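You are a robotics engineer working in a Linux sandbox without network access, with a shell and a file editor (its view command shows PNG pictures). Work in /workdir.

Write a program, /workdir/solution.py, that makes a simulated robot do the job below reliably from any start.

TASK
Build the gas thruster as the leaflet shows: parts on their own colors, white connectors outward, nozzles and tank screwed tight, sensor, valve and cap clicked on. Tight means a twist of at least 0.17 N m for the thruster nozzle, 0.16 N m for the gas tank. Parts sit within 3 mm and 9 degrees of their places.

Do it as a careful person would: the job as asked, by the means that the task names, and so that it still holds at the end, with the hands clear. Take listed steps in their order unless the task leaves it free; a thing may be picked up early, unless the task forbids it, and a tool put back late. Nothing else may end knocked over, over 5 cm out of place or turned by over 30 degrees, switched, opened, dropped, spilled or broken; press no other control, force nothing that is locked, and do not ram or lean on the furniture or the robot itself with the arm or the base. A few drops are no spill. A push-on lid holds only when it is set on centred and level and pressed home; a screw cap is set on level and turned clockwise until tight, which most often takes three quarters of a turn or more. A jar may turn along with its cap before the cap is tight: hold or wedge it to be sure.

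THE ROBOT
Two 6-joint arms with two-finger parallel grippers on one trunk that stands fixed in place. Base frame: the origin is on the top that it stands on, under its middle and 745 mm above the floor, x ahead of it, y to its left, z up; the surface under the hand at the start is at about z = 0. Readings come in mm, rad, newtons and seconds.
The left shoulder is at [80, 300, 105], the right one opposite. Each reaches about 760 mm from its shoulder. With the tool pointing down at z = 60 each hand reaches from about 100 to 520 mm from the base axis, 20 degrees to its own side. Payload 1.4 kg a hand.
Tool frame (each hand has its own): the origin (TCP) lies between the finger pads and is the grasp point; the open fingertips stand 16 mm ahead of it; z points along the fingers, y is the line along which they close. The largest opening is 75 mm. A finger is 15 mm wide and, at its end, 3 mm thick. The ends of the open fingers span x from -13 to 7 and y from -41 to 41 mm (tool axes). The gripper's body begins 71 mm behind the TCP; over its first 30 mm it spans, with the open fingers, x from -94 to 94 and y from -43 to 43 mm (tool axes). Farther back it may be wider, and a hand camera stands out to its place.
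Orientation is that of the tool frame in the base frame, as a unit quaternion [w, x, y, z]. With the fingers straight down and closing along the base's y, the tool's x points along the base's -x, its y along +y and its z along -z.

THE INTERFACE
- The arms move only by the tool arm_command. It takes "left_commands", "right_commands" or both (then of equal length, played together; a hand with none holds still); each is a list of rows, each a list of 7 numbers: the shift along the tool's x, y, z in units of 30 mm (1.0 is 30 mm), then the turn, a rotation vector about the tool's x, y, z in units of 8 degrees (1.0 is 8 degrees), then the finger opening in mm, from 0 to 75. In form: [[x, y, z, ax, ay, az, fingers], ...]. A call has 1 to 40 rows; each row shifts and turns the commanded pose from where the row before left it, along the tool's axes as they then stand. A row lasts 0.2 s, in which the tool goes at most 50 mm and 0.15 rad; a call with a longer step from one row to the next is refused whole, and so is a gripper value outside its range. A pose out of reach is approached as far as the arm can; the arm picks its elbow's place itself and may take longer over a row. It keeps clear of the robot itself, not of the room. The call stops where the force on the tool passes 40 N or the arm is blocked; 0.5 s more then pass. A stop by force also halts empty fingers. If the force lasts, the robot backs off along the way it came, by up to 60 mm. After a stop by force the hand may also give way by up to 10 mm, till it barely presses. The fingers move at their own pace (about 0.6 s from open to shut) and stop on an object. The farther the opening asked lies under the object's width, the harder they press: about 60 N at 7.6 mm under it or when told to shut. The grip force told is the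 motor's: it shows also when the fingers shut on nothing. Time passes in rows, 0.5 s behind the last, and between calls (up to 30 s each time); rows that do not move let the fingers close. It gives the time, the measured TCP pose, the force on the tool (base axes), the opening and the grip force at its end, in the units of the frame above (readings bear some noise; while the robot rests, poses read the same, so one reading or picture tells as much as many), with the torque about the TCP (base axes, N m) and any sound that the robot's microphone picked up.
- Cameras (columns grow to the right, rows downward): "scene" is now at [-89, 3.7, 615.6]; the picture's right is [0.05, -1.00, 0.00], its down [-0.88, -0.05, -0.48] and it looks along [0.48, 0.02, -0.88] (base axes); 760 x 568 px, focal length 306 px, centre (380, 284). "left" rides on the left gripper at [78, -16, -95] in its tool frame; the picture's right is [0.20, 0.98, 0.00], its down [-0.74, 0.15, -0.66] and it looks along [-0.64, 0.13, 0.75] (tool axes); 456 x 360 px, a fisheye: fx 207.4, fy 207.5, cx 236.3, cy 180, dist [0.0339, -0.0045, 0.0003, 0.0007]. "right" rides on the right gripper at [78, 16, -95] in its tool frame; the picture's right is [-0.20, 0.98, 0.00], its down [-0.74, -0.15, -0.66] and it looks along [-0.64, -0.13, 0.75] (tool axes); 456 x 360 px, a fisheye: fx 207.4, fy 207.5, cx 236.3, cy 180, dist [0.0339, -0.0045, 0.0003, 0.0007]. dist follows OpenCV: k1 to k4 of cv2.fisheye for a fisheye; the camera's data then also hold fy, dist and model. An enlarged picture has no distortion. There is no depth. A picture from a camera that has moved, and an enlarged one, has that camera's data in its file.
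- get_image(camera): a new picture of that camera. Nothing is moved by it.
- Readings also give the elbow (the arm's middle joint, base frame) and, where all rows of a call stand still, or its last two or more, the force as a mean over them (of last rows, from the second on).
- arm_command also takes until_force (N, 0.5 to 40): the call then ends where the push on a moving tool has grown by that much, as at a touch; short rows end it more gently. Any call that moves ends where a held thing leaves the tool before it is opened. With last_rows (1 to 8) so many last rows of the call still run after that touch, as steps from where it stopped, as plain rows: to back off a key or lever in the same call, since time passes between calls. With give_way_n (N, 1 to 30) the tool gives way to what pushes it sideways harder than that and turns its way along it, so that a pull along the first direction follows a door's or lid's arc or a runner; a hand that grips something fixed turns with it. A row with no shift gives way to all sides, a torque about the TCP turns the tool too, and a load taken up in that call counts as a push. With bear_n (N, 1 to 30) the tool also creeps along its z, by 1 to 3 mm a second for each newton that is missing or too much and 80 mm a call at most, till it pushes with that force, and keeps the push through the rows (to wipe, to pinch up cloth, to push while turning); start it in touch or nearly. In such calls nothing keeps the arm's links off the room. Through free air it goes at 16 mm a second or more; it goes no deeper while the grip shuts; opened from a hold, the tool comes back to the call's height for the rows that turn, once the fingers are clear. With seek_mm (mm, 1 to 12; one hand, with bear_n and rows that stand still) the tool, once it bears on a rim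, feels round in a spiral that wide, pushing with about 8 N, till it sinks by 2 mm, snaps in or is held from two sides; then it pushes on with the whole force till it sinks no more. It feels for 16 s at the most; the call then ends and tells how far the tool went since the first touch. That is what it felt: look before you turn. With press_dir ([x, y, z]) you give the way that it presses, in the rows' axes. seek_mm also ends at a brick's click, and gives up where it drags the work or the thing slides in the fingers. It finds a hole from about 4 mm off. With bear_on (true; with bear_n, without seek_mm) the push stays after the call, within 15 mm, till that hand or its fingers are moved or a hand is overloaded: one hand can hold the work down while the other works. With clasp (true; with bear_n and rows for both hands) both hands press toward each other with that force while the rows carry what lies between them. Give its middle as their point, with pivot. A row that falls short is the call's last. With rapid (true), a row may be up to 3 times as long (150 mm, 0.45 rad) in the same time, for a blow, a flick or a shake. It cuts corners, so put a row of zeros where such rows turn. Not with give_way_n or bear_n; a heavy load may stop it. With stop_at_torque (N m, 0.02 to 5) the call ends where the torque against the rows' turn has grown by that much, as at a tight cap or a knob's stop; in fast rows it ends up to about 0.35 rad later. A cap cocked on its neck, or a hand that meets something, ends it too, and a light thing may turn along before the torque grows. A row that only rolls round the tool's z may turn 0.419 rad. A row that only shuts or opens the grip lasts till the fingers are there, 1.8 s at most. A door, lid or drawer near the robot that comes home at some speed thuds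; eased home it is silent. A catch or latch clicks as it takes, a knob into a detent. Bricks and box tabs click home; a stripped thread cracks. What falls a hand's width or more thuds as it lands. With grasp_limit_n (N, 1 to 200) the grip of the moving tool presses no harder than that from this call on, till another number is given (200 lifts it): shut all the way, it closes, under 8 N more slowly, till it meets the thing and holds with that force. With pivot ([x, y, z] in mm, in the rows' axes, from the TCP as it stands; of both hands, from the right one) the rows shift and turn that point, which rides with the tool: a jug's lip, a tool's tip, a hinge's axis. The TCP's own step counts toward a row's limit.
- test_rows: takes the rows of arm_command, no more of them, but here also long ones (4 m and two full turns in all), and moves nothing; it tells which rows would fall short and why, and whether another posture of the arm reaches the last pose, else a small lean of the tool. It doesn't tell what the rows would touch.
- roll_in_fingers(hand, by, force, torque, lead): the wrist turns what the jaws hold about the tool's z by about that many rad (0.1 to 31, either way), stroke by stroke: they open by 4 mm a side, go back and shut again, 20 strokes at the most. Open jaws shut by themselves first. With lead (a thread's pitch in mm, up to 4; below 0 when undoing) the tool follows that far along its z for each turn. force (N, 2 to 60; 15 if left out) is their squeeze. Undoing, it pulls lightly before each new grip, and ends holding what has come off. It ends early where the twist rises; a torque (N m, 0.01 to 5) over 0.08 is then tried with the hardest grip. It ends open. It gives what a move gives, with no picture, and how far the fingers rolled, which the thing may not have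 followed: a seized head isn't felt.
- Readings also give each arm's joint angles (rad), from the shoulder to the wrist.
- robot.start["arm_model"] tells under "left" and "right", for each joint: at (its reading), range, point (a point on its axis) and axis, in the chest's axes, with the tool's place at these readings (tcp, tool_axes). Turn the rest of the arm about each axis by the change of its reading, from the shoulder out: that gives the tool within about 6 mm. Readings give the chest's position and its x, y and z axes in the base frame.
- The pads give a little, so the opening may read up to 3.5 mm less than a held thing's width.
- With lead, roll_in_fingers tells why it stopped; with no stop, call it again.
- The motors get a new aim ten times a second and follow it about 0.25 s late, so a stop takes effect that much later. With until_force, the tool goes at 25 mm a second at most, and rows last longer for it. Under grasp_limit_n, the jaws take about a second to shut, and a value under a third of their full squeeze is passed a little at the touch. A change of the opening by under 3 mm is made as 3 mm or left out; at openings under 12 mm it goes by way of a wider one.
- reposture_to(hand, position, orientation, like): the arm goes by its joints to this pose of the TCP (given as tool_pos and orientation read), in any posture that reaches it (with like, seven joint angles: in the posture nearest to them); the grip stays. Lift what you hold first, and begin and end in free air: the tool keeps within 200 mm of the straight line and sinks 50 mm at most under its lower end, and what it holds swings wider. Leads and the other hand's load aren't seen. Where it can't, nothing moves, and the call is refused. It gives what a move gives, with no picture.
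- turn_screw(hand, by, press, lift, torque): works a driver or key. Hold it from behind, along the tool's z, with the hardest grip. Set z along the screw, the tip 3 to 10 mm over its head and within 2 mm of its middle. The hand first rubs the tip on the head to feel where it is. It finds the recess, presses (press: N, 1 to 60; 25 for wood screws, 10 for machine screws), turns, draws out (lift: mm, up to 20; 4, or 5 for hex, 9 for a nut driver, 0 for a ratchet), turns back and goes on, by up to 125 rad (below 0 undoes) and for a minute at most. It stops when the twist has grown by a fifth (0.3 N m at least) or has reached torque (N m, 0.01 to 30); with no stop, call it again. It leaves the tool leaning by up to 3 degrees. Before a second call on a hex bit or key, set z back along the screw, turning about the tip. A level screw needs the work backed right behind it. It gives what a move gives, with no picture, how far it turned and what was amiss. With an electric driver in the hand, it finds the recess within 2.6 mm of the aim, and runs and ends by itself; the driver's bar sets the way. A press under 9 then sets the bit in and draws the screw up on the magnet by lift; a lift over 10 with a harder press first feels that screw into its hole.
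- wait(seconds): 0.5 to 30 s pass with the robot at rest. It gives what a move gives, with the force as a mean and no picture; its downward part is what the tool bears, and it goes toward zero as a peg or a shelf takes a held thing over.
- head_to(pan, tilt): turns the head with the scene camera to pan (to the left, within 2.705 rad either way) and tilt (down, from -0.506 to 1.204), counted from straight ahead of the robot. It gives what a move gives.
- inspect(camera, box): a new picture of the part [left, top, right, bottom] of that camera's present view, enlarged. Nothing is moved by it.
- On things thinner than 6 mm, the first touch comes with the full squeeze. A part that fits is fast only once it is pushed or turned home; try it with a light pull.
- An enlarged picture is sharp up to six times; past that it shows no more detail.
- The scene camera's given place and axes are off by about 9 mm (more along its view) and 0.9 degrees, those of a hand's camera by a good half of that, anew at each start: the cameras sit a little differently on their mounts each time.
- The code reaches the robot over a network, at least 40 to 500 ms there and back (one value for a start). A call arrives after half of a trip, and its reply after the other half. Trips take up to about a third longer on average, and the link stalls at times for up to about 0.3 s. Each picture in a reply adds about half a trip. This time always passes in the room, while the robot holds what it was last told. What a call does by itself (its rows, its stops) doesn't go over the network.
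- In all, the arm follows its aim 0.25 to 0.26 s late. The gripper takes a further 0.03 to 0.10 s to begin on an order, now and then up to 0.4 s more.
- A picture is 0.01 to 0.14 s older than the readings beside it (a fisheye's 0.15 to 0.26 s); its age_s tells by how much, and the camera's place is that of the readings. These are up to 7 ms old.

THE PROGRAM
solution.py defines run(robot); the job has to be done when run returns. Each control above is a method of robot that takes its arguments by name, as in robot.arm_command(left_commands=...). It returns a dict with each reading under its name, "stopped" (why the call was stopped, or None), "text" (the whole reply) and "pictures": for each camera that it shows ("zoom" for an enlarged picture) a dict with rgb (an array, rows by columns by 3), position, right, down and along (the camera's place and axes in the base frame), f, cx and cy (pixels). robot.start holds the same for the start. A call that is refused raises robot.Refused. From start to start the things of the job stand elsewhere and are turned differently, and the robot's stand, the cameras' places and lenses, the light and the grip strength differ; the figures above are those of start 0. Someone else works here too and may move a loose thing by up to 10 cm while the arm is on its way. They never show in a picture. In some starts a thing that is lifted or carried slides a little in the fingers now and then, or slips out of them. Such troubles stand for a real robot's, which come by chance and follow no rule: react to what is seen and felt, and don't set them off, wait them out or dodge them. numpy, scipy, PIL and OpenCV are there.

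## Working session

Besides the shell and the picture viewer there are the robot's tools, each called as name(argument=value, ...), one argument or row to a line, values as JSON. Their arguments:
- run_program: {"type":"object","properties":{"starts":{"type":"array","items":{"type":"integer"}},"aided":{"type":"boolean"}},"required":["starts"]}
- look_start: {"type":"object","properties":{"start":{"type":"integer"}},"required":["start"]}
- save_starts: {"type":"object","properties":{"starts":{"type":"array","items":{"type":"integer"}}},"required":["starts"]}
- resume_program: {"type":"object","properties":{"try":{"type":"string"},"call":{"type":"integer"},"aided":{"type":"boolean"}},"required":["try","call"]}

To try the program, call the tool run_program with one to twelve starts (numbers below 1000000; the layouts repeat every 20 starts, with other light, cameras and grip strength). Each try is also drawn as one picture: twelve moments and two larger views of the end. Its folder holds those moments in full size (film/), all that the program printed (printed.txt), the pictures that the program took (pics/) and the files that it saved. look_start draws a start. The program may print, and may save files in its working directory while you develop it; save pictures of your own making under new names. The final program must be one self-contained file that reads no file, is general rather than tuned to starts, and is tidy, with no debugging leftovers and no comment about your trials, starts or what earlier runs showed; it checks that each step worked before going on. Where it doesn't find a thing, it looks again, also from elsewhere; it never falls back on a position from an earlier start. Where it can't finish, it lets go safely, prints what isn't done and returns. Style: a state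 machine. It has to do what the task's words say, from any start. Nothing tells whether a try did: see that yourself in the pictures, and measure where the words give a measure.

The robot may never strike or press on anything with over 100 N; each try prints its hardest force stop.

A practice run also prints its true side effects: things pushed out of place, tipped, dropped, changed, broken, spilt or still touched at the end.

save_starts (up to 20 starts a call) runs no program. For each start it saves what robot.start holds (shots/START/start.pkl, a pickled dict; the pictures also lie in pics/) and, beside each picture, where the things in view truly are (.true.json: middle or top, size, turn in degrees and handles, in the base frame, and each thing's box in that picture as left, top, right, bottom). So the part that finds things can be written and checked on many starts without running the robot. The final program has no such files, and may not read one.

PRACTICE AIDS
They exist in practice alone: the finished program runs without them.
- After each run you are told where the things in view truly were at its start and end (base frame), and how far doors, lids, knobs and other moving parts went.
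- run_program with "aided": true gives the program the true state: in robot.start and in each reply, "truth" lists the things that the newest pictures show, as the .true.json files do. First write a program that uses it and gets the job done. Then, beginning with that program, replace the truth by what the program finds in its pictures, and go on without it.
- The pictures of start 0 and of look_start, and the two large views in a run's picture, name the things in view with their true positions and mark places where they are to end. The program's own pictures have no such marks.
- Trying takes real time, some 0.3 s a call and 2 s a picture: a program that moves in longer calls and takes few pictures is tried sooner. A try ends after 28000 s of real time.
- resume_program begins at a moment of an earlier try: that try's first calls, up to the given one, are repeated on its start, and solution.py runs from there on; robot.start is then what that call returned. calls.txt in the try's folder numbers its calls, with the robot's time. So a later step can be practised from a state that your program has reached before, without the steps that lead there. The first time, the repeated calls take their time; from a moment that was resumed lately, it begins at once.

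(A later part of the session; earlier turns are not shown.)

```bash
cd /workdir && cat src/50_robot.py src/60_world.py
```

```text
# ---------------------------------------------------------------- the robot

DEAD_BAND = np.array([2.0, 3.5, 3.0, 3.0, 3.5, 3.5]) / 1000  # rad by which a joint trails its aim
STIFFNESS = np.array([80.0, 80.0, 80.0, 10.0, 10.0, 10.0])  # N m per rad that it lags
READING_NOISE, JOINT_NOISE = spread(0.1, 0.06), 0.0005


class Trouble(Exception):
    """A step did not go as it should."""


class Lost(Trouble):
    """A thing is not where it was believed to be."""

    def __init__(self, thing, how="is not where it was"):
        super().__init__(f"the {thing.kind.name} {how}")
        self.thing = thing


class Rig:
    """The robot's calls, its newest readings and what is believed of its errors."""

    def __init__(self, robot):
        self.robot, self.readings, self.belief = robot, robot.start, Belief()
        self.head = Head(self)
        self.arms = [Arm(self, "left"), Arm(self, "right")]

    def call(self, name, **arguments):
        try:
            reply = getattr(self.robot, name)(**arguments)
        except self.robot.Refused as refusal:
            raise Trouble(f"{name} was refused: {refusal}") from refusal
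        if "left_tool_pos" in reply:
            self.readings = reply
        return reply


class Camera:
    """A camera whose true place follows from the told one and from its errors in the belief."""

    def __init__(self, rig, name):
        self.rig, self.name = rig, name
        data = rig.robot.start["pictures"][name]
        self.lens, self.limits = Lens(data), np.array(data["rgb"].shape[1::-1])

    @property
    def errors(self):
        return self.rig.belief[self]

    def develop(self, data):
        picture = Picture(data)
        picture.camera, picture.locate = self, self.locator(picture.frame)
        picture.frame = picture.locate(self.errors)
        return picture

    def zoom(self, pixel, half):
        """An enlarged picture round a pixel; half is half its height in pixels of the plain view."""
        limits = self.limits
        half = np.minimum(max(half, np.max(limits / self.aspect) / 12) * self.aspect, limits / 2)
        pixel = np.clip(pixel, half, limits - half)
        corners = [int(round(value)) for value in (*(pixel - half), *(pixel + half))]
        return self.develop(self.rig.call("inspect", camera=self.name, box=corners)["pictures"]["zoom"])

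    def look(self, point, radius):
        """An enlarged picture of a ball in the room."""
        local = carry(inverse(self.view), point)
        rim = local + radius * np.array([heading(angle) for angle in np.arange(8) * math.tau / 8])
        pixels = self.lens.project(rim)
        return self.zoom(self.lens.project(local), np.max(np.ptp(pixels, axis=0) / self.aspect) / 2)


class Head(Camera):
    aspect = np.array([4 / 3, 1])

    def __init__(self, rig):
        super().__init__(rig, "scene")
        self.told = camera_frame(rig.robot.start["pictures"]["scene"])
        rig.belief.reset(self, np.zeros(6), spread((6, 6, 10), 0.8))

    @property
    def view(self):
        return self.locator(self.told)(self.errors)

    def locator(self, told):
        self.told = told
        return lambda errors: told @ nudged(np.eye(4), errors)


class Arm(Camera):
    """One arm with its hand and camera. Joints are as they are read; poses are the true ones."""
    aspect = np.ones(2)

    def __init__(self, rig, name):
        super().__init__(rig, name)
        self.chain = Chain(rig.robot.start, name)
        self.mount = inverse(self.told_tool) @ camera_frame(rig.robot.start["pictures"][name])
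        rig.belief.reset(self, ARM_ERRORS, ARM_DEVIATION)
        self.aim, self.aim_known = self.joints, False
        self.opening, self.load, self.grip = 75.0, None, None  # grip: the load's pose in the tool

    def reading(self, name):
        return self.rig.readings[f"{self.name}_{name}"]

    @property
    def told_tool(self):
        w, x, y, z = self.reading("orientation")
        return pose(self.reading("tool_pos"), Rotation.from_quat([x, y, z, w]).as_matrix())

    @property
    def joints(self):
        return self.refined(self.told_tool)

    def refined(self, told_tool):
        """The joint readings, made finer with a told pose of the tool."""
        rough = np.array(self.reading("joint angles"))[JOINTS]
        tool, points, axes = self.chain.forward(rough)
        gains = np.hstack([np.cross(axes, tool[:3, 3] - points), axes]) / READING_NOISE
        error = difference(told_tool, tool) / READING_NOISE
        return rough + np.linalg.solve(gains @ gains.T + np.eye(6) / JOINT_NOISE ** 2, gains @ error)

    @property
    def tool(self):
        return self.forward(self.joints)[0]

    @property
    def view(self):
        return self.tool @ self.true_mount(self.errors)

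    def true_mount(self, errors):
        return self.mount @ nudged(np.eye(4), errors[MOUNT])

    def foot_error(self, errors):
        return nudged(pose(self.chain.foot), errors[FOOT]) @ pose(-self.chain.foot)

    def locator(self, told):
        joints = self.refined(told @ inverse(self.mount))
        return lambda errors: self.forward(joints, errors)[0] @ self.true_mount(errors)

    def forward(self, joints, errors=None):
        """The tool's true pose and the joints' true points."""
        errors = self.errors if errors is None else errors
        tools, points, _ = self.chain.forward(joints + errors[OFFSETS] + errors[SAG] * self.chain.loads(joints))
        foot = self.foot_error(errors)
        return foot @ tools, carry(foot, points)

    def solve(self, targets):
        """Joints that put the tool truly at these poses, and their room (below 0: out of reach)."""
        errors = self.errors
        joints, miss = self.chain.solve(inverse(self.foot_error(errors)) @ np.asarray(targets))
        joints = joints - errors[OFFSETS]
        joints = joints - errors[SAG] * self.chain.loads(joints)
        return joints, np.where(miss < 0.5, self.chain.room(joints), -1.0)

    def blockers(self):
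        """The parts of the hand that may hide things from a camera."""
        tool, gap = self.tool, self.reading("finger_gap")
        return [(BODY_SHAPE, tool)] + [(shape, tool @ pose((0, side * gap / 2, 0)))
                                       for side, shape in FINGER_SHAPES.items()]

    def take_aim(self):
        """Make the commanded pose known, by commanding the pose that the tool has."""
        joints = self.joints
        try:
            self.rig.call("reposture_to", hand=self.name, position=list(self.reading("tool_pos")),
                          orientation=list(self.reading("orientation")),
                          like=list(self.reading("joint angles")))
            self.aim, self.aim_known = joints, True
        except Trouble:
            self.aim = self.joints

    def follow(self, postures, rest=0, **options):
        """Aim at the postures, one a row, and then rest for some rows; gives the last reply."""
        if not self.aim_known:
            self.take_aim()
        postures = np.vstack([self.aim, *postures])
        postures = np.vstack([postures, np.repeat(postures[-1:], rest, 0)])
        tools = self.chain.forward(postures)[0]
        steps = [inverse(before) @ after for before, after in zip(tools, tools[1:])]
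        rows = [[*(step[:3, 3] / 30).round(6).tolist(),
                 *(np.degrees(rotation_vector(step[:3, :3])) / 8).round(6).tolist(), float(self.opening)]
                for step in steps]
        for first in range(0, len(rows), 40):
            reply = self.rig.call("arm_command", **{f"{self.name}_commands": rows[first:first + 40]}, **options)
            self.aim = postures[min(first + 40, len(rows))]
            if reply["stopped"]:
                self.aim, self.aim_known = self.joints, False
                break
        if self.load and (self.reading("finger_gap") < 4 or "left the tool" in str(reply["stopped"])):
            raise Lost(self.load, "has left the fingers")
        return reply

    def move(self, postures, rest=0):
        """Follow the postures where nothing should stop the arm."""
        stopped = self.follow(postures, rest)["stopped"]
        if stopped:
            raise Trouble(f"the {self.name} arm stopped: {stopped}")

    def trace(self, tools):
        """Postures that lead the tool through these poses, ahead of the joints' friction."""
        postures, room = self.solve(tools)
        if room.min() < 0:
            raise Trouble(f"the {self.name} arm cannot reach that far")
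        before = np.vstack([self.joints, self.joints, postures[:-2]])[:len(postures)]
        return postures + DEAD_BAND * np.clip((postures - before) / 0.003, -1, 1)

    def slide(self, target, step=8.0, rest=0):
        """Go straight to a pose nearby, by so many mm a row."""
        tool = self.tool
        twist = difference(target, tool)
        count = math.ceil(max(np.linalg.norm(twist[:3]) / step, np.linalg.norm(twist[3:]) / 0.08, 1e-3))
        self.move(self.trace([nudged(tool, twist * (index + 1) / count) for index in range(count)]), rest)

    @property
    def gains(self):
        """The tool's twist per rad of each joint."""
        tool, points, axes = self.chain.forward(self.joints + self.errors[OFFSETS])
        return np.hstack([np.cross(axes, tool[:3, 3] - points), axes]).T

    @property
    def lead(self):
        """The twist from where the tool is to where it is aimed."""
        return self.gains @ (self.aim - self.joints)

    def nudge(self, *twists):
        """Shift the aim by a small twist, or to each of several in turn."""
        self.move([self.aim + np.linalg.solve(self.gains, twist) for twist in twists])

    def settle(self, target, tolerance=0.8, tries=5):
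        """Correct until the tool rests within the tolerance of the target."""
        for _ in range(tries):
            if self.distance(target) < tolerance:
                break
            self.nudge(CORRECTION * np.clip(difference(target, self.tool), -spread(3, 2), spread(3, 2)))

    def distance(self, target):
        twist = difference(target, self.tool)
        return max(np.linalg.norm(twist[:3]), 40 * np.linalg.norm(twist[3:]))

    def yielding(self, point, force, torque=0.0):
        """By how much the aim has to lead the joints to push down (N) and turn clockwise (N m) at a point."""
        moment = np.cross(point - self.tool[:3, 3], -force * UP) / 1000 - torque * UP
        torques = self.gains.T @ np.concatenate([-force * UP / 1000, moment])
        return torques * (1 / STIFFNESS + self.errors[SAG])

    def ease_to(self, aim, rest=0):
        """Shift the aim of a blocked arm in small steps; gives the reply."""
        count = math.ceil(np.abs(aim - self.aim).max() / 0.02 + 1e-3)
        return self.follow(np.linspace(self.aim, aim, count + 1)[1:], rest)

    def set_fingers(self, opening):
        self.opening = opening
        self.follow([], rest=2)


CORRECTION = np.array([0.7, 0.7, 0.7, 0.4, 0.4, 0.4])  # the share of an error that a nudge takes back
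# ---------------------------------------------------------------- the world

LEAFLET_LEAN = math.radians(27)
LEAFLET_BULKS = [box((-12, -228, -60), (175, 228, 312)).at(pose(matrix=rotation((0, LEAFLET_LEAN, 0)))),
                 box((200, -900, 0), (600, 900, 900))]  # the leaflet, and the wall behind it


class Thing:
    """The manifold or a part. A loose one has its x, y and yaw in the belief."""

    def __init__(self, world, kind, frame, deviation=10.0):
        self.world, self.kind = world, kind
        self.put(frame, deviation)

    def put(self, frame, deviation):
        self.seat = None  # its pose on the manifold, once it sits there
        self.screwed = 0.0  # how far it has been turned down its thread
        level = frame[:3, 0] if abs(frame[2, 0]) < 0.7 else np.cross(frame[:3, 1], UP)
        place = [frame[0, 3], frame[1, 3], math.atan2(level[1], level[0])]
        self.rest = inverse(self.placed(place, np.eye(4))) @ frame
        self.world.rig.belief.reset(self, place, self.deviation(deviation))

    @property
    def turns(self):
        """Whether it looks different when it is turned on the spot."""
        return not self.kind.round or (self.seat is None and abs(self.rest[2, 2]) < 0.7)

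    def deviation(self, distance):
        return [distance, distance, distance / 40 if self.turns else 1e-6]

    def loosen(self, distance):
        self.world.rig.belief.loosen(self, self.deviation(distance))

    def placed(self, place, rest):
        return upright(place[0], place[1], 0, place[2]) @ rest

    @property
    def holder(self):
        return next((arm for arm in self.world.rig.arms if arm.load is self), None)

    @property
    def frame(self):
        if self.holder:
            return self.holder.tool @ self.holder.grip
        if self.seat is not None:
            return self.world.manifold.frame @ self.seat
        return self.placed(self.world.rig.belief[self], self.rest)

    @property
    def centre(self):
        return carry(self.frame, (0, 0, min(self.kind.height, 30 + self.kind.height / 4) / 2))


class World:
    """What is known of the things on the table."""

    def __init__(self, rig):
        self.rig, self.manifold, self.parts = rig, None, []
        self.fixtures = [column(48, 0, 40, (-90, 0)), column(30, 0, 700, (-90, 0))]
        self.clutter = []
        self.seen = []  # points where parts have stood
        self.snags = []  # poses of the tool with which something went wrong

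    @property
    def things(self):
        return [self.manifold, *self.parts] if self.manifold else list(self.parts)

    def covers(self, points, margin):
        """Which points lie over the stretch of table between the arms and the kit, or within margin."""
        corners = [arm.chain.foot for arm in self.rig.arms] + self.seen + [thing.centre for thing in self.things]
        planes = ConvexHull(np.array(corners)[:, :2]).equations
        return (points[:, :2] @ planes[:, :2].T + planes[:, 2]).max(1) < margin

    def assembly(self):
        """The manifold with all that sits on it."""
        return Group([(MANIFOLD.shape, np.eye(4))]
                     + [(part.kind.shape, part.seat) for part in self.parts if part.seat is not None])

    def blockers(self, picture, thing):
        """What may hide some of a thing in a picture."""
        sight = thing.centre - picture.eye
        reach = 160 if thing is self.manifold else 70
        found = []
        for other in self.things:
            if other is thing or (thing is self.manifold and other.seat is not None):
                continue
            off = other.centre - picture.eye
            off = off - sight * np.clip(off @ sight / (sight @ sight), 0, 1)
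            if np.linalg.norm(off) < reach + (100 if other is self.manifold else 0):
                found.append((other.kind.shape, other.frame))
        arms = [picture.camera] if picture.camera in self.rig.arms else self.rig.arms
        return found + [blocker for arm in arms for blocker in arm.blockers()]

    def obstacles(self, arm, ignoring=()):
        bulks = self.fixtures + self.clutter
        for thing in self.things:
            if thing not in ignoring and not thing.holder:
                frame = thing.frame
                bulks += [bulk.at(frame) for bulk in thing.kind.bulks]
        for other in self.rig.arms:
            if other is not arm:
                balls = arm_balls(other, *other.forward(other.joints[None]), other.opening)[0]
                bulks += [column(r + 20, z - r - 20, z + r + 20, (x, y)) for x, y, z, r in balls if r > 17]
                bulks.append(column(65, 0, 150, other.chain.foot[:2]))
        return bulks

    def observe(self, picture, thing, found):
        """Take a sighting into the belief; gives the thing's pose as that picture has it."""
        seen = inverse(picture.frame) @ found.frame
        lever = np.eye(6)
        lever[:3, 3:] = -np.cross(np.eye(3), found.frame[:3, 3] - picture.eye)
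        noise = np.linalg.inv(found.information + np.diag(spread(1e-4, 1)))
        noise += lever @ np.diag(spread(0.5, 0.12) ** 2) @ lever.T
        if thing is not self.manifold:
            sight = np.concatenate([found.frame[:3, 3] - picture.eye, np.zeros(3)])
            noise += np.outer(sight, sight) * 0.012 ** 2 + np.diag(spread(0.2, 2.5) ** 2)

        def residual(errors, place):
            return difference(picture.locate(errors) @ seen, thing.placed(place, thing.rest))

        if not self.rig.belief.update([picture.camera, thing], residual, noise):
            thing.loosen(40)
            if not self.rig.belief.update([picture.camera, thing], residual, noise, gate=45):
                return None
        picture.frame = picture.locate(picture.camera.errors)
        return picture.frame @ seen


def arm_balls(arm, tools, points, opening, load=None):
    """For each posture, balls (x, y, z, radius) that fill the arm, its hand and a load's balls."""
    local = hand_balls(opening, arm.mount)
    local = local if load is None else np.vstack([load, local])
    centres = local[:, :3] @ tools[:, :3, :3].transpose(0, 2, 1) + tools[:, None, :3, 3]
    links = [(1, part, 40) for part in (0.3, 0.5, 0.75)] + [(2, part, 46) for part in (0, 0.25, 0.5, 0.75)]
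    links += [(3, 0, 42), (3, 1, 42)]
    along = [points[:, joint] * (1 - part) + points[:, joint + 1] * part for joint, part, _ in links]
    centres = np.concatenate([np.stack(along, 1), centres], 1)
    radii = np.concatenate([[radius for *_, radius in links], local[:, 3]])
    return np.concatenate([centres, np.broadcast_to(radii[:, None], (*centres.shape[:2], 1))], 2)


def gaps(arm, joints, opening, obstacles, load=None, horizon=30.0):
    """For each posture, the gaps to the table, to the arm itself and to each obstacle."""
    tools, points = arm.forward(joints)
    balls = arm_balls(arm, tools, points, opening, load)
    centres, radii = balls[..., :3], balls[0, :, 3]
    result = np.full((len(joints), 2 + len(obstacles)), horizon)
    result[:, 0] = (centres[..., 2] - np.where(radii > 2, radii, 0)).min(1)
    shoulder = np.broadcast_to(arm.chain.foot + [[0, 0, 35], [0, 0, 105]], (len(joints), 2, 3))
    own = np.concatenate([shoulder, centres[:, :7]], 1)
    large = np.flatnonzero(radii > 5)[9:]
    apart = np.linalg.norm(centres[:, large, None] - own[:, None], axis=-1) - radii[large, None]
    body = centres[:, -6] - arm.chain.foot
    palm = (tools @ PALM.T)[:, :3].transpose(0, 2, 1) - TRUNK
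    palm[..., 2] = np.maximum(palm[..., 2], 0)
    result[:, 1] = np.min([(apart - OWN_RADII).min((1, 2)), np.linalg.norm(palm, axis=-1).min(1) - 126,
                           corner_distance(np.hypot(body[:, 0], body[:, 1]) - 148, body[:, 2] - 270)], 0)
    middles = (centres.min(0) + centres.max(0)) / 2
    reaches = np.linalg.norm(centres - middles, axis=-1).max(0) + radii + horizon
    for index, bulk in enumerate(obstacles):
        near = bulk.distance(middles) < reaches
        if near.any():
            result[:, 2 + index] = (bulk.distance(centres[:, near]) - radii[near]).min(1)
    return np.minimum(result, horizon)


OWN_RADII = np.array([62, 63, 45, 42, 42, 46, 40, 35, 25])
PALM = np.array([[-38, 0, -54, 1], [17, 0, -76, 1]])  # points of the tool that the robot keeps off its trunk
TRUNK = np.array([-45, 0, 107])
```

```bash
cd /workdir && cat src/65_sighting.py src/80_planning.py
```

```text
# ---------------------------------------------------------------- sighting known things

def sight(world, picture, thing, radius, tilt=1.0):
    """Fit a thing within radius of where it is believed to be; None if it isn't there."""
    shape = world.assembly() if thing is world.manifold else thing.kind.shape
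    blockers, frame, best = world.blockers(picture, thing), thing.frame, None
    for turn in (0, 0.06, -0.06, 0.15, -0.15, 0.28, -0.28) if thing.turns else (0,):
        start, _ = search(picture, shape, nudged(frame, np.array([0, 0, 0, 0, 0, turn])), radius, blockers, 3.0)
        deviation = spread((radius, radius, 1 + 3 * tilt), (tilt, tilt, 5 if thing.turns else 0.01))
        found = fit([picture], shape, start, deviation, blockers, (14, 10, 7, 5, 3, 3))
        best = found if best is None or found.count > best.count else best
        if best.support > 0.72:
            break
    return best if best.support > 0.5 and best.count >= 25 else None


def check(world, arm, thing, radius=8.0, tilt=0.5):
    """Look at a thing with a hand's camera; gives its pose as seen from there."""
    size = 105 if thing is world.manifold else 0.75 * max(thing.kind.height, thing.kind.width)
    picture = arm.look(thing.centre, size + radius)
    found = sight(world, picture, thing, radius, tilt)
    frame = found and world.observe(picture, thing, found)
    if frame is None:
        raise Lost(thing)
    return frame


def check_load(arm):
    """Measure how the load sits in the fingers."""
    part, tool = arm.load, arm.tool
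    picture = arm.look(part.centre, 0.7 * max(part.kind.height, part.kind.width) + 5)
    picture.frame = arm.true_mount(arm.errors)
    blockers = [(shape, inverse(tool) @ frame) for shape, frame in arm.blockers()]
    centre = pose((0, 0, part.kind.height / 2))
    shape, prior, down = Group([(part.kind.shape, inverse(centre))]), arm.grip @ centre, -tool[2, :3]
    deviation = spread((1.5, 0.7, 2), (1, 4, 1.5))
    fits = [fit([picture], shape, nudged(prior, np.array([*(slide * down), 0, pitch, 0])), deviation, blockers,
                (10, 7, 5, 3, 3), prior) for slide in (0, 1.5, 3, 5, 8) for pitch in (0, -0.07, 0.07)]
    found = max(fits, key=lambda one: one.support - 0.02 * np.linalg.norm(difference(one.frame, prior) / deviation))
    if found.support < 0.45:
        raise Trouble(f"the {part.kind.name} does not sit in the fingers as it should")
    arm.grip = found.frame @ inverse(centre)


def check_seat(world, arm, part, seat):
    """Measure how a part sits on its seat; gives the twist that it is off by."""
    world.manifold.loosen(4)
    manifold = check(world, arm, world.manifold, 12)
    picture = arm.look(part.centre, 0.75 * max(part.kind.height, part.kind.width) + 6)
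    home, blockers = manifold @ seat.home, world.blockers(picture, part)
    deviation = spread((0.6, 0.6, 4), (2, 2, 5 if part.turns else 0.01))
    fits = [fit([picture], part.kind.shape, shifted(home, height * UP), deviation, blockers, (14, 10, 7, 5, 3, 3))
            for height in {0, 2, 4, 6, 9, round(part.seat[2, 3] - seat.home[2, 3]), seat.guide}]
    found = max(fits, key=lambda one: one.support * min(one.count, 60))
    if found.support < 0.45:
        raise Lost(part, "is not on its seat")
    part.seat = inverse(manifold) @ found.frame
    return difference(part.seat, seat.home)


# ---------------------------------------------------------------- planning

TOOL_DOWN = pose(matrix=np.diag([-1.0, 1.0, -1.0]))
SPINS = 24  # ways round a round part that are tried
TILT_STEP = 9
TRANSIT = np.array([0.0, -0.1, 1.6, 1.05, math.pi / 2, 0.0])
PARKED = np.array([0.0, -0.4, 1.9, 1.2, math.pi / 2, 0.0])
STROKE_COST = 5.0  # the most that a pose within a screwing stroke may cost
LEG_COST = 5.0  # of setting a part down and taking it anew


@dataclass(frozen=True)
class Grasp:
    """The tool at a part. Angles are in degrees; with a tilt above 0 the camera sinks."""
    kind: Kind
    level: float
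    depth: float
    tilt: int
    spin: int
    slant: int = 0  # by so much the closing fingers turn a coil

    @property
    def across(self):
        """Whether the fingers close on a coil's connector."""
        return not self.kind.round and self.spin % 180 != 0

    @property
    def width(self):
        return 33 if self.across else self.kind.width

    @property
    def opening(self):
        return self.width + 12 + abs(self.slant) // 4

    @property
    def point(self):
        return np.array([4.5 * self.across, 0, self.level])

    def frame(self):
        return (upright(*self.point, math.radians(self.spin + self.slant)) @ TOOL_DOWN
                @ pose(matrix=rotation((0, -math.radians(self.tilt), 0))) @ pose((0, 0, -self.depth)))

    def family(self, lean=0):
        """Grasps of one family hold a part alike."""
        return self.level, self.depth, (self.tilt + lean) % 360, 0 if self.kind.round else self.spin


@functools.cache
def grasps_for(kind, purpose):
    """The grasps with which to "take", "set" down or "fit" a kind of part."""
    spins = range(0, 360, 360 // SPINS if kind.round else 90)
    if purpose == "fit":
        choices = kind.levels[:1], [PADS], range(-36, 46, TILT_STEP), spins
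    else:
        slants = (0, -20, 20) if purpose == "take" and not kind.round else (0,)
        choices = kind.levels, [PADS, TIPS], range(-180, 180, TILT_STEP), spins, slants
    return [Grasp(kind, *choice) for choice in itertools.product(*choices)]


@dataclass
class Hold:
    """An arm's way to hold a part at a place."""
    arm: Arm
    grasp: Grasp
    place: np.ndarray
    way: np.ndarray  # the shift that takes the fingers clear
    cost: float
    seat: Seat = None
    stroke: float = 0.0  # how far the part can be turned clockwise from there

    @property
    def tool(self):
        return self.place @ self.grasp.frame

    @property
    def opening(self):
        return self.grasp.opening - (4 if self.seat else 0)


def find_holds(world, kind, place, purpose, part=None, seat=None):
    """The best hold of each arm and family at a place, which may be that of a part or a seat."""
    grasps = grasps_for(kind, purpose)
    tools = place @ np.array([grasp.frame for grasp in grasps])
    openings = np.array([grasp.opening - (4 if seat else 0) for grasp in grasps])
    usable = (np.abs(tools[:, 2, 1]) < 0.12) & (tools[:, 2, 2] < -0.5)
    top = carry(place, (0, 0, kind.height / 2))[2] + max(kind.height, kind.width) / 2
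    ways = 8 * UP - tools[:, :3, 2] * np.minimum(top - tools[:, 2, 3:] + 26, 70)
    if seat:
        ways[:] = max(seat.entry, kind.height - kind.levels[0] + 22) * UP
    tilts, holds = np.degrees(np.arccos(np.clip(-tools[:, 2, 2], -1, 1))), {}
    for arm in world.rig.arms:
        if np.linalg.norm(place[:3, 3] - arm.chain.foot) > 790:
            continue
        costs, obstacles = np.full(len(grasps), np.inf), world.obstacles(arm, [part])
        for opening in set(openings[usable]):
            group = usable & (openings == opening)
            costs[group] = rate_ways(arm, tools[group], ways[group], opening, obstacles)
        for index in np.flatnonzero(np.isfinite(costs)):
            grasp, stroke = grasps[index], 0
            cost = costs[index] + (tilts[index] / (12 if seat else 30)) ** 1.5 + 2 * grasp.across
            cost += 0.5 * (grasp.level != kind.levels[0]) + 2 * (grasp.depth != PADS) + 3 * (grasp.slant != 0)
            cost += 6 * sum(np.all(np.abs(difference(tools[index], snag)) < spread(12, 12)) for snag in world.snags)
            if seat and seat.pitch:
                ahead = costs[index - index % SPINS + (index - np.arange(1, 15)) % SPINS]
                stroke = int(np.argmin(np.append(ahead < STROKE_COST, False)))
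                cost += 16 / stroke + np.mean(ahead[:stroke]) / 2 if stroke > 1 else np.inf
            key = (arm, grasp.family())
            if cost < (holds[key].cost if key in holds else np.inf):
                holds[key] = Hold(arm, grasp, place, ways[index], cost, seat, stroke * math.tau / SPINS)
    return holds


def rate_ways(arm, tools, ways, opening, obstacles):
    """What it costs to move the tool from each pose along its way; infinite where it cannot."""
    costs, live = np.zeros(len(tools)), np.arange(len(tools))
    for part in (0, 1, 0.5):
        poses = tools[live].copy()
        poses[:, :3, 3] += part * ways[live]
        joints, room = arm.solve(poses)
        live, joints, room = live[room > 0.07], joints[room > 0.07], room[room > 0.07]
        if len(live) == 0:
            break
        gap = gaps(arm, joints, opening, obstacles)
        cost = 0.08 / room + 0.3 * np.maximum(1.1 - joints[:, 2], 0) / (joints[:, 2] - 0.2) * 4
        cost += 3 * np.exp(-np.maximum(gap[:, 1:], 0) / 5).sum(1) + 0.05 * joints[:, 5] ** 2
        costs[live] = np.maximum(costs[live], cost)
        live = live[gap.min(1) > 1.5]
    result = np.full(len(tools), np.inf)
    result[live] = costs[live]
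    return result


def free_spots(world):
    """Clear spots on the table that suit the one arm, the other and both."""
    feet = np.array([arm.chain.foot for arm in world.rig.arms])
    points = np.array([(x, y, 10.0) for x in range(100, 640, 30) for y in range(-630, 640, 30)])
    points = points[world.covers(points, 0)]
    bulks = world.fixtures + world.clutter + [bulk.at(thing.frame) for thing in world.things
                                              for bulk in thing.kind.bulks]
    room = np.min([bulk.distance(points) for bulk in bulks], 0)
    points, room = points[room > 50], room[room > 50]
    awkward = np.abs(np.linalg.norm(points[:, None] - feet, axis=-1) - 400) ** 2 / 300
    spots = []
    for scores in (np.minimum(room, 130) - part for part in (awkward.max(1), *awkward.T) for _ in range(2)):
        for spot in spots:
            scores[np.linalg.norm(points - spot, axis=1) < 90] = -np.inf
        if np.isfinite(scores).any():
            spots.append(points[np.argmax(scores)])
    return spots


@dataclass
class Leg:
    """A part's next journey: how it is taken, and how it is then fitted or set down."""
    part: Thing
    take: Hold
    leave: Hold
    cost: float = 0.0
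    tries: int = 0  # at entering the seat
    spin: int = None  # the side from which the part counts as held

    def adopt(self, hold):
        """A round part is alike from all sides, so let it count as held from the side that a hold has."""
        if self.part.kind.round:
            turn = (self.take.grasp.spin if self.spin is None else self.spin) - hold.grasp.spin
            hold.arm.grip, self.spin = hold.arm.grip @ upright(0, 0, 0, math.radians(turn)), hold.grasp.spin


def plan_leg(world, seats):
    """The first leg of the cheapest way to bring a part to one of these seats."""
    takes, onward = {}, {}
    for seat in seats:
        ends = onward.setdefault(seat.kind, {})
        for key, hold in find_holds(world, seat.kind, world.manifold.frame @ seat.home, "fit", seat=seat).items():
            ends[key] = min(ends.get(key, (np.inf,)), (hold.cost, hold), key=lambda end: end[0])
    for part in world.parts:
        if part.kind in onward and part.seat is None:
            takes[part] = find_holds(world, part.kind, part.frame, "take", part)

    def cheapest():
        legs = [Leg(part, hold, onward[part.kind][key][1], hold.cost + onward[part.kind][key][0])
                for part, holds in takes.items() for key, hold in holds.items() if key in onward[part.kind]]
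        return min(legs, key=lambda leg: leg.cost, default=Leg(None, None, None, np.inf))

    for lying in (False, True):
        for kind, ends in onward.items():
            least = min((cost for cost, _ in ends.values()), default=np.inf)
            if cheapest().cost > least + LEG_COST + (30 if lying else 4):
                extend_by_stops(find_stops(world, kind, lying), ends)
    if cheapest().part is None:
        raise Trouble(f"no way is found to bring a {seats[0].kind.name} to its place")
    return cheapest()


def plan_regrip(world, part, seat):
    """How to take hold again of a part that is on its seat."""
    holds = find_holds(world, part.kind, part.frame, "fit", part, seat)
    if not holds:
        raise Trouble(f"the {part.kind.name} cannot be gripped on its seat")
    hold = min(holds.values(), key=lambda one: one.cost)
    return Leg(part, hold, hold)


def plan_stop(world, leg):
    """Where to set down the part of a leg that cannot be gone on with."""
    key = leg.take.arm, leg.take.grasp.family()
    holds = [stop[key] for stop in find_stops(world, leg.part.kind, False) if key in stop]
    return min(holds, key=lambda hold: hold.cost, default=leg.take)


def find_stops(world, kind, lying):
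    """For places where a part may be set down, maybe also on its side, the holds that it has there."""
    rests = [np.eye(4)] + lying * resting_poses(kind)[2:4]
    return [find_holds(world, kind, upright(spot[0], spot[1], 0, yaw) @ rest, "set")
            for spot in free_spots(world) for rest in rests
            for yaw in np.arange(1 if kind.round and rest[2, 2] > 0.7 else 6) * math.tau / 6]


def extend_by_stops(stops, onward):
    """Add the holds that lead on by way of setting the part down."""
    for _ in range(3):
        for holds in stops:
            rest = LEG_COST + min((hold.cost + onward[key][0] for key, hold in holds.items() if key in onward),
                                  default=np.inf)
            for hold, lean in itertools.product(holds.values(), (0, -TILT_STEP, TILT_STEP)):
                key, cost = (hold.arm, hold.grasp.family(lean)), hold.cost + rest + 3 * (lean != 0)
                if cost < onward.get(key, (np.inf,))[0]:
                    onward[key] = cost, hold


def rows_between(arm, first, last):
    """Postures from one to the other, close enough for a row each, easing in and out."""
    probes = first + np.linspace(0, 1, 9)[:, None] * (last - first)
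    tools = arm.chain.forward(probes)[0]
    twists = np.array([difference(after, before) for before, after in zip(tools, tools[1:])])
    rows = 8 * max(np.linalg.norm(twists[:, :3], axis=1).max() / 38,
                   np.linalg.norm(twists[:, 3:], axis=1).max() / 0.135, 0.01)
    speeds = np.array([0.5, *np.ones(max(0, math.ceil(rows) - 1)), 0.5])
    return first + (np.cumsum(speeds) / speeds.sum())[:, None] * (last - first)


def escapes(arm, joints):
    """Postures that lie higher and nearer to the arm's foot than this one."""
    tool = arm.forward(joints)[0]
    outward = unit((tool[:3, 3] - arm.chain.foot) * (1, 1, 0))
    poses = [nudged(tool, np.concatenate([rise * UP - back * outward, lean * np.cross(outward, UP)]))
             for rise, back, lean in ((30, 0, 0), (65, 0, 0), (105, 0, 0), (40, 30, 0.1), (75, 40, 0.25),
                                      (120, 20, 0.4), (110, 110, 0.1), (70, 150, -0.15), (60, -40, 0))]
    postures, room = arm.solve(poses)
    raised = [[joints[0], shoulder, *TRANSIT[2:5], joints[5]] for shoulder in (-0.1, -0.45)]
    return [joints, *postures[room > 0.05], *np.array(raised)]


def plan_path(world, arm, goal):
    """Postures, one a row, that take the arm and its load to the goal clear of everything."""
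    obstacles, load = world.obstacles(arm), None
    if arm.load:
        load = part_balls(arm.load.kind)
        load[:, :3] = carry(arm.grip, load[:, :3])
    opening = max(arm.opening, arm.reading("finger_gap"))
    start = arm.joints
    ends = arm.forward(np.array([start, goal]))[0][:, :3, 3]
    end_gaps = gaps(arm, np.array([start, goal]), opening, obstacles, load)

    def is_free(first, last, margin):
        postures = rows_between(arm, first, last)
        postures = np.vstack([postures, (postures + np.vstack([first, postures[:-1]])) / 2])
        away = np.linalg.norm(arm.forward(postures)[0][:, None, :3, 3] - ends, axis=-1)
        needed = np.minimum((end_gaps - 1.5 + away[..., None] / 8).min(1), margin)
        needed[:, 1] = np.minimum(needed[:, 1], 4)
        return (gaps(arm, postures, opening, obstacles, load) >= needed).all()

    for margin in (18, 9):
        if is_free(start, goal, margin):
            return rows_between(arm, start, goal)
        outs = [way for way in escapes(arm, start) if is_free(start, way, margin)]
        ins = [way for way in escapes(arm, goal) if is_free(way, goal, margin)]
        routes = [[start, out, back, goal] for out in outs for back in ins]
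        for route in sorted(routes, key=lambda stops: np.abs(np.diff(stops, axis=0)[:, :5]).sum()):
            if is_free(route[1], route[2], margin):
                return np.vstack([rows_between(arm, first, last) for first, last in zip(route, route[1:])
                                  if first is not last])
    raise Trouble(f"the {arm.name} arm finds no clear way")


def viewpoints(world, arm, count):
    """Postures, as unlike each other as may be, from which the hand's camera sees the manifold."""
    centre = world.manifold.centre
    toward = centre - arm.chain.foot
    poses = []
    for turn, reach, tilt, lean, roll in itertools.product(
            (-0.6, -0.3, 0, 0.3, 0.6), (190, 260, 330, 400, 470), (0, 0.35, 0.7), (-0.3, 0, 0.3),
            (-1.5, -0.7, 0, 0.7, 1.5)):
        bearing = math.atan2(toward[1], toward[0]) + turn
        frame = upright(*(arm.chain.foot + reach * heading(bearing))[:2], 135, bearing) @ TOOL_DOWN
        poses.append(frame @ pose(matrix=rotation((0, -tilt, 0)) @ rotation((lean, 0, 0)) @ rotation((0, 0, roll))))
    poses = np.array(poses)
    cameras = poses @ arm.mount
    local = np.einsum("nij,ni->nj", cameras[:, :3, :3], centre - cameras[:, :3, 3])
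    distance, pixels = np.linalg.norm(local, axis=1), arm.lens.project(local)
    rim = 207 * 75 / distance
    seen = (np.abs(pixels[:, 0] - 236) + rim < 170) & (pixels[:, 1] - rim > 20) & (pixels[:, 1] + rim < 205)
    seen &= world.covers(poses[:, :3, 3], 40)
    joints, room = arm.solve(poses[seen])
    joints, distance = joints[room > 0.1], distance[seen][room > 0.1]
    clear = gaps(arm, joints, arm.opening, world.obstacles(arm), horizon=40)
    clear = (clear[:, 2:].min(1) > 30) & (clear[:, 1] > 10)
    joints, distance = joints[clear], distance[clear]
    joints = joints[distance < max(330, np.sort(distance)[:25].max())]
    chosen = [joints[np.argmin(distance[distance < max(330, np.sort(distance)[:25].max())])]]
    while len(chosen) < count:
        apart = np.linalg.norm((joints[:, None] - chosen) * (2, 1, 1, 1, 2, 0.7), axis=-1).min(1)
        chosen.append(joints[np.argmax(apart)])
    return [chosen[0], *sorted(chosen[1:], key=lambda posture: posture[5])]
```

```bash
cd /workdir && cat src/85_handling.py src/87_fitting.py src/90_job.py
```

```text
# ---------------------------------------------------------------- handling

TOUCH = 3.0  # mm by which the aim lies under the tool when it bears lightly on something


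def go(world, arm, posture):
    """Take the arm to a posture by a clear way."""
    arm.move(plan_path(world, arm, posture), rest=2)
    arm.aim_known = False
    if np.abs(arm.joints - posture).max() > 0.06:
        raise Trouble(f"the {arm.name} arm fell short")


def travel(world, arm, tool):
    joints, room = arm.solve([tool])
    if room[0] < 0:
        raise Trouble(f"the {arm.name} arm cannot reach that far")
    go(world, arm, joints[0])


def park(world, arm, swing=None):
    """Fold the arm up over its foot, turned outward by swing or about as it stands."""
    posture = PARKED.copy()
    outward = np.sign(arm.chain.foot[1]) * arm.chain.axes[0, 2]
    posture[0] = outward * (np.clip(outward * arm.joints[0], 0, 1.5) if swing is None else swing)
    if np.abs(arm.joints - posture).max() > 0.06:
        go(world, arm, posture)


def calibrate(world, arm):
    """Learn an arm's errors from looks at the manifold; gives how many of them saw it."""
    seen = 0
    for posture in viewpoints(world, arm, 8):
        try:
            go(world, arm, posture)
            check(world, arm, world.manifold, *((40, 4) if seen < 1 else (20, 2)))
            seen += 1
        except Trouble:
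            continue
    return seen


def close_on(arm, part, grasp):
    """Shut the fingers on a part; they square it and centre it between them."""
    arm.set_fingers(0)
    if not grasp.width - 5 < arm.reading("finger_gap") < grasp.width + 2:
        raise Lost(part, "did not come between the fingers")
    grip = inverse(arm.tool) @ part.frame @ pose(grasp.point)
    closing = grip[:3, :3] @ heading(math.radians(grasp.spin + 90))
    grip = nudged(grip, np.array([0, -grip[1, 3], 0, *np.cross(closing, (0, 1, 0))]))
    arm.load, arm.grip = part, grip @ pose(-grasp.point)


def take(world, part, hold):
    """Go to a part and grip it."""
    arm = hold.arm
    arm.opening = hold.opening
    travel(world, arm, shifted(hold.tool, hold.way))
    check(world, arm, world.manifold if hold.seat else part, 12)
    tool = part.frame @ hold.grasp.frame
    if arm.distance(shifted(tool, hold.way)) > 3:
        arm.slide(shifted(tool, hold.way))
    arm.slide(shifted(tool, 0.3 * hold.way))
    arm.slide(tool, 4.0)
    arm.settle(tool)
    if arm.distance(tool) > 4:
        raise Lost(part, "or something by it is in the way of the fingers")
    close_on(arm, part, hold.grasp)


def lift(arm, way):
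    tool = arm.tool
    arm.slide(shifted(tool, 8 * UP), 4.0)
    arm.slide(shifted(tool, way), 10.0, rest=2)


def let_go(arm, opening):
    """Stop bearing on the load and open the fingers."""
    arm.ease_to(arm.joints)
    arm.load = None
    arm.set_fingers(opening)


def withdraw(arm):
    """Draw the hand back from whatever is near its fingers, as far as the arm can."""
    tool = arm.tool
    for way in (-50 * tool[:3, 2] + 15 * UP, -30 * tool[:3, 2]):
        if tool[2, 3] < 150 and arm.solve([shifted(tool, way)])[1][0] > 0.02:
            return arm.slide(shifted(tool, way))


def foot_offset(arm, target):
    """Where the load's foot is, from where it would be with the tool at the target."""
    return ((arm.tool - target) @ arm.grip)[:3, 3]


def sink(arm, target, bottom, first=11):
    """Lower the load straight down until it rests, or to bottom; gives its height over the target."""
    for step in itertools.chain([first], itertools.repeat(11, 8)):
        aimed = foot_offset(arm, target)[2] + arm.lead[2]
        drop = min(step, aimed - bottom)
        if drop < 0.5:
            break
        arm.nudge(*[np.array([0, 0, -part, 0, 0, 0]) for part in np.linspace(0, drop, math.ceil(drop / 3) + 1)[1:]])
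        if arm.lead[2] < -TOUCH:
            break
    return foot_offset(arm, target)[2]


def set_down(world, hold):
    """Stand or lay the load on the table at a hold's place."""
    arm, part = hold.arm, hold.arm.load
    lowest = carry(hold.tool @ arm.grip, part_balls(part.kind)[:, :3])[:, 2].min() - 2
    tool = shifted(hold.tool, -lowest * UP)
    travel(world, arm, shifted(tool, hold.way))
    arm.slide(shifted(tool, 5 * UP), 6.0)
    sink(arm, tool, -9)
    shift = (arm.tool @ arm.grip - hold.place)[:3, 3] * (1, 1, 0)
    let_go(arm, hold.opening)
    part.put(shifted(hold.place, shift), 3.0)
    arm.slide(shifted(arm.tool, hold.way), rest=2)
    check(world, arm, part, 10)


# ---------------------------------------------------------------- fitting

CLICK_FORCES = (11, 17, 23, 28, 32)  # N
THREAD = 4 * math.tau  # from the first bite until a nozzle or the tank is tight
FINE_TURN = math.radians(7)
RESISTING, TIGHT = 0.18, 0.31  # N m as it is read, which is with up to 0.11 of the joints' friction


def seated_tool(arm, manifold, seat):
    return manifold @ seat.home @ inverse(arm.grip)


def line_up(world, arm, seat):
    """Hold the load over its seat and look at both; gives the tool's pose with the load at home."""
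    for _ in range(3):
        check_load(arm)
        target = seated_tool(arm, check(world, arm, world.manifold, 12), seat)
        if arm.distance(shifted(target, seat.entry * UP)) < 6:
            break
        arm.slide(shifted(target, seat.entry * UP), rest=2)
    return target


def wiggle(arm, target, reach):
    """Bear lightly and lead the load to and fro across the target, so that it drops into place."""
    middle = np.array([*-(foot_offset(arm, target) + arm.lead[:3])[:2], -TOUCH - arm.lead[2]])
    corners = [middle, *(middle + reach * heading(reach + 2.42 * index) for index in range(7)), middle]
    arm.nudge(*[np.array([*point, 0, 0, 0]) for first, last in zip(corners, corners[1:])
                for point in np.linspace(first, last, 4)[1:]])


def enter(world, arm, seat):
    """Lower the load onto its stem or stud, or into its bore, as far as it goes freely."""
    target = line_up(world, arm, seat)
    hover = shifted(target, (seat.guide + 3.5) * UP)
    arm.slide(hover, 4.0)
    arm.settle(hover, 0.6, 3)
    height, reach = sink(arm, target, seat.loose - 7, first=8), 7.0
    while height > seat.loose + 2.5:
        if reach > 10:
            if height < seat.loose + 4:
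                break
            raise Trouble(f"the {seat.kind.name} sticks {height:.0f} mm over its seat")
        wiggle(arm, target, reach)
        if foot_offset(arm, target)[2] < height - 1.3:
            target = shifted(target, foot_offset(arm, target) * (1, 1, 0))
            height, reach = sink(arm, target, seat.loose - 7), 7.0
        else:
            reach += 1.0


def comes_off(arm):
    """Try the load with a light pull; if it follows, it stays lifted."""
    arm.ease_to(arm.joints)
    tool, joints = arm.tool, arm.joints
    arm.slide(shifted(tool, 6 * UP), 2.0, rest=1)
    if arm.tool[2, 3] > tool[2, 3] + 3:
        return True
    arm.ease_to(joints)
    return False


def click(arm):
    """Press the load home, harder by degrees, until it is heard to snap."""
    joints, foot = arm.joints, arm.load.frame[:3, 3]
    for force in CLICK_FORCES:
        reply = arm.ease_to(joints + arm.yielding(foot, force), rest=2)
        snapped = "snap" in str(reply.get("heard"))
        if snapped or reply["stopped"]:
            break
    arm.ease_to(joints)
    if not snapped:
        raise Trouble(f"the {arm.load.kind.name} does not click")


class Stroke:
    """The tool's way clockwise round the axis of the part that it holds."""

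    def __init__(self, arm, hold):
        self.arm, self.part, self.length, self.pitch = arm, arm.load, hold.stroke, hold.seat.pitch
        self.axis, self.start = self.part.frame[:3, 3], shifted(arm.tool, -self.drop)
        self.swept = 0.0

    @property
    def drop(self):
        return -self.pitch * min(self.part.screwed, THREAD) / math.tau * UP

    def postures(self, angle, depth=0.0):
        turns = np.linspace(self.swept, angle, math.ceil(abs(angle - self.swept) / 0.14 + 1e-3) + 1)[1:]
        return self.arm.trace([pose(self.axis + self.drop - depth * UP) @ upright(0, 0, 0, -turn)
                               @ pose(-self.axis) @ self.start for turn in turns])

    def advance(self, step, depth=0.0, force=0.0):
        """Turn the part on, aiming some mm too deep or bearing down with a force; gives the twist."""
        angle = min(self.swept + step, self.length + 0.5 * FINE_TURN)
        postures = self.postures(angle, depth) + self.arm.yielding(self.axis, force)
        if np.abs(postures[0] - self.arm.aim)[:5].max() > 0.04:
            self.arm.ease_to(self.arm.joints + self.arm.yielding(self.axis, force))
        self.arm.move(postures, rest=2 * (force > 0))
        swept = angle + wrap(-yaw_of(self.arm.tool @ inverse(self.start)) - angle)
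        self.part.screwed, self.swept = self.part.screwed + swept - self.swept, swept
        return self.arm.reading("wrist_torque")[2]

    def begin_again(self, hold):
        """Open the fingers, turn back and grip anew."""
        let_go(self.arm, hold.opening)
        self.arm.move(self.postures(0.0))
        self.swept = 0.0
        close_on(self.arm, self.part, hold.grasp)


def screw(arm, hold):
    """Turn the load down its thread: by whole strokes at first, then in steps until it holds fast.

    Toward the end the hand bears down, so that the manifold does not turn along."""
    arm.ease_to(arm.joints)
    part, stroke, firm = arm.load, Stroke(arm, hold), 0
    force = 3.0 if part.kind is TANK else 9.0
    while part.screwed < THREAD + 1.5 * math.tau:
        left = THREAD - part.screwed
        if stroke.swept > stroke.length - FINE_TURN:
            stroke.begin_again(hold)
        elif part.screwed < 2:
            stroke.advance(stroke.length, depth=7)
            if part.screwed >= 2 and comes_off(arm):
                raise Trouble(f"the thread of the {part.kind.name} does not take")
        elif left > 1.2 * math.tau:
            stroke.advance(stroke.length, depth=2)
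        else:
            twist = stroke.advance(0.7 * FINE_TURN if firm else max(left / 5, FINE_TURN), force=force)
            firm = firm + (1 if twist > TIGHT else 0.1) if twist > RESISTING else 0
            if firm >= 2:
                return
    raise Trouble(f"the {part.kind.name} does not come tight")


# ---------------------------------------------------------------- the job

PATIENCE = 14  # troubles in a row after which the job is given up


class Job:
    """The state machine. Each state is a method that does one thing and returns the next state."""

    def __init__(self, robot):
        self.world = World(Rig(robot))
        self.steps = leaflet_steps()  # the seats that are still to be done
        self.begun = None  # a part that is on its seat but not yet home, with that seat
        self.leg, self.calibrated = None, set()
        self.trouble, self.troubles = None, 0

    def run(self):
        state = self.look_round
        while state:
            try:
                state = state()
            except Trouble as trouble:
                print(f"Trouble: {trouble}.")
                self.trouble, self.troubles = trouble, self.troubles + 1
                state = self.recover if self.troubles < PATIENCE else self.give_up

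    @property
    def arm(self):
        return self.leg.take.arm

    def look_round(self):
        self.leg = None
        for arm in self.world.rig.arms:
            park(self.world, arm)
        survey(self.world, [seat.kind for step in self.steps for seat in step])
        return self.choose if self.steps else self.finish

    def choose(self):
        self.leg = plan_regrip(self.world, *self.begun) if self.begun else plan_leg(self.world, self.steps[0])
        return self.fetch if self.arm in self.calibrated else self.learn_arm

    def learn_arm(self):
        if calibrate(self.world, self.arm) < 5:
            raise Lost(self.world.manifold, f"is not seen well by the {self.arm.name} hand")
        self.calibrated.add(self.arm)
        return self.look_round

    def fetch(self):
        leg, arm = self.leg, self.arm
        take(self.world, leg.part, leg.take)
        if self.begun:
            return self.lift_off if comes_off(arm) else self.fasten
        lift(arm, leg.take.way)
        check_load(arm)
        return self.carry if leg.leave.seat else self.set_aside

    def set_aside(self):
        self.leg.adopt(self.leg.leave)
        set_down(self.world, self.leg.leave)
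        return self.look_round

    def carry(self):
        seat = self.leg.leave.seat
        self.leg.adopt(self.leg.leave)
        travel(self.world, self.arm, shifted(seated_tool(self.arm, self.world.manifold.frame, seat), seat.entry * UP))
        return self.insert

    def insert(self):
        seat, part = self.leg.leave.seat, self.leg.part
        self.leg.tries += 1
        enter(self.world, self.arm, seat)
        part.seat, part.screwed, self.begun = shifted(seat.home, seat.loose * UP), 0.0, (part, seat)
        return self.fasten

    def fasten(self):
        part, seat = self.begun
        if seat.pitch:
            screw(self.arm, self.leg.leave)
        elif seat.loose:
            click(self.arm)
        part.seat = seat.home
        let_go(self.arm, self.leg.leave.opening)
        self.arm.slide(shifted(self.arm.tool, self.leg.leave.way), rest=2)
        return self.verify

    def verify(self):
        part, seat = self.begun
        off = check_seat(self.world, self.arm, part, seat)
        if np.linalg.norm(off[:3]) > 2.2 or np.linalg.norm(off[3:]) > math.radians(7):
            raise Trouble(f"the {part.kind.name} is not home")
        self.steps[0].remove(seat)
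        self.steps = [step for step in self.steps if step]
        self.begun, self.troubles = None, 0
        return self.look_round

    def lift_off(self):
        """Take the load up from its seat, to try anew."""
        seat, part = self.leg.leave.seat, self.leg.part
        part.seat, self.begun = None, None
        height = foot_offset(self.arm, seated_tool(self.arm, self.world.manifold.frame, seat))[2]
        self.arm.slide(shifted(self.arm.tool, max(seat.entry - height, 0) * UP), 4.0, rest=2)
        self.world.manifold.loosen(4)
        return self.insert if self.leg.tries < 3 else self.put_back

    def put_back(self):
        """Set the load down on the table, to take it anew."""
        self.world.snags.append(self.leg.leave.tool)
        hold = plan_stop(self.world, self.leg)
        self.leg.adopt(hold)
        set_down(self.world, hold)
        return self.look_round

    def recover(self):
        """After a trouble: see what the hand holds, and get it clear."""
        leg, lost = self.leg, getattr(self.trouble, "thing", None)
        if leg is None:
            return self.look_round
        arm = self.arm
        if lost is leg.part:
            arm.load = None
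            if not self.begun:
                self.world.parts.remove(lost)
        if arm.load and self.begun and not comes_off(arm):
            let_go(arm, leg.leave.opening)
        if arm.load:
            over_seat = leg.leave.seat and leg.tries and lost is None
            return self.lift_off if over_seat else self.put_back
        self.leg = None
        self.world.snags.append(leg.take.tool)
        arm.ease_to(arm.joints)
        arm.set_fingers(max(leg.take.opening, arm.reading("finger_gap") + 6))
        withdraw(arm)
        return self.look_round

    def finish(self):
        print("The thruster is built.")

    def give_up(self):
        print("Not done:", ", ".join(seat.kind.name for step in self.steps for seat in step))


def run(robot):
    Job(robot).run()
```

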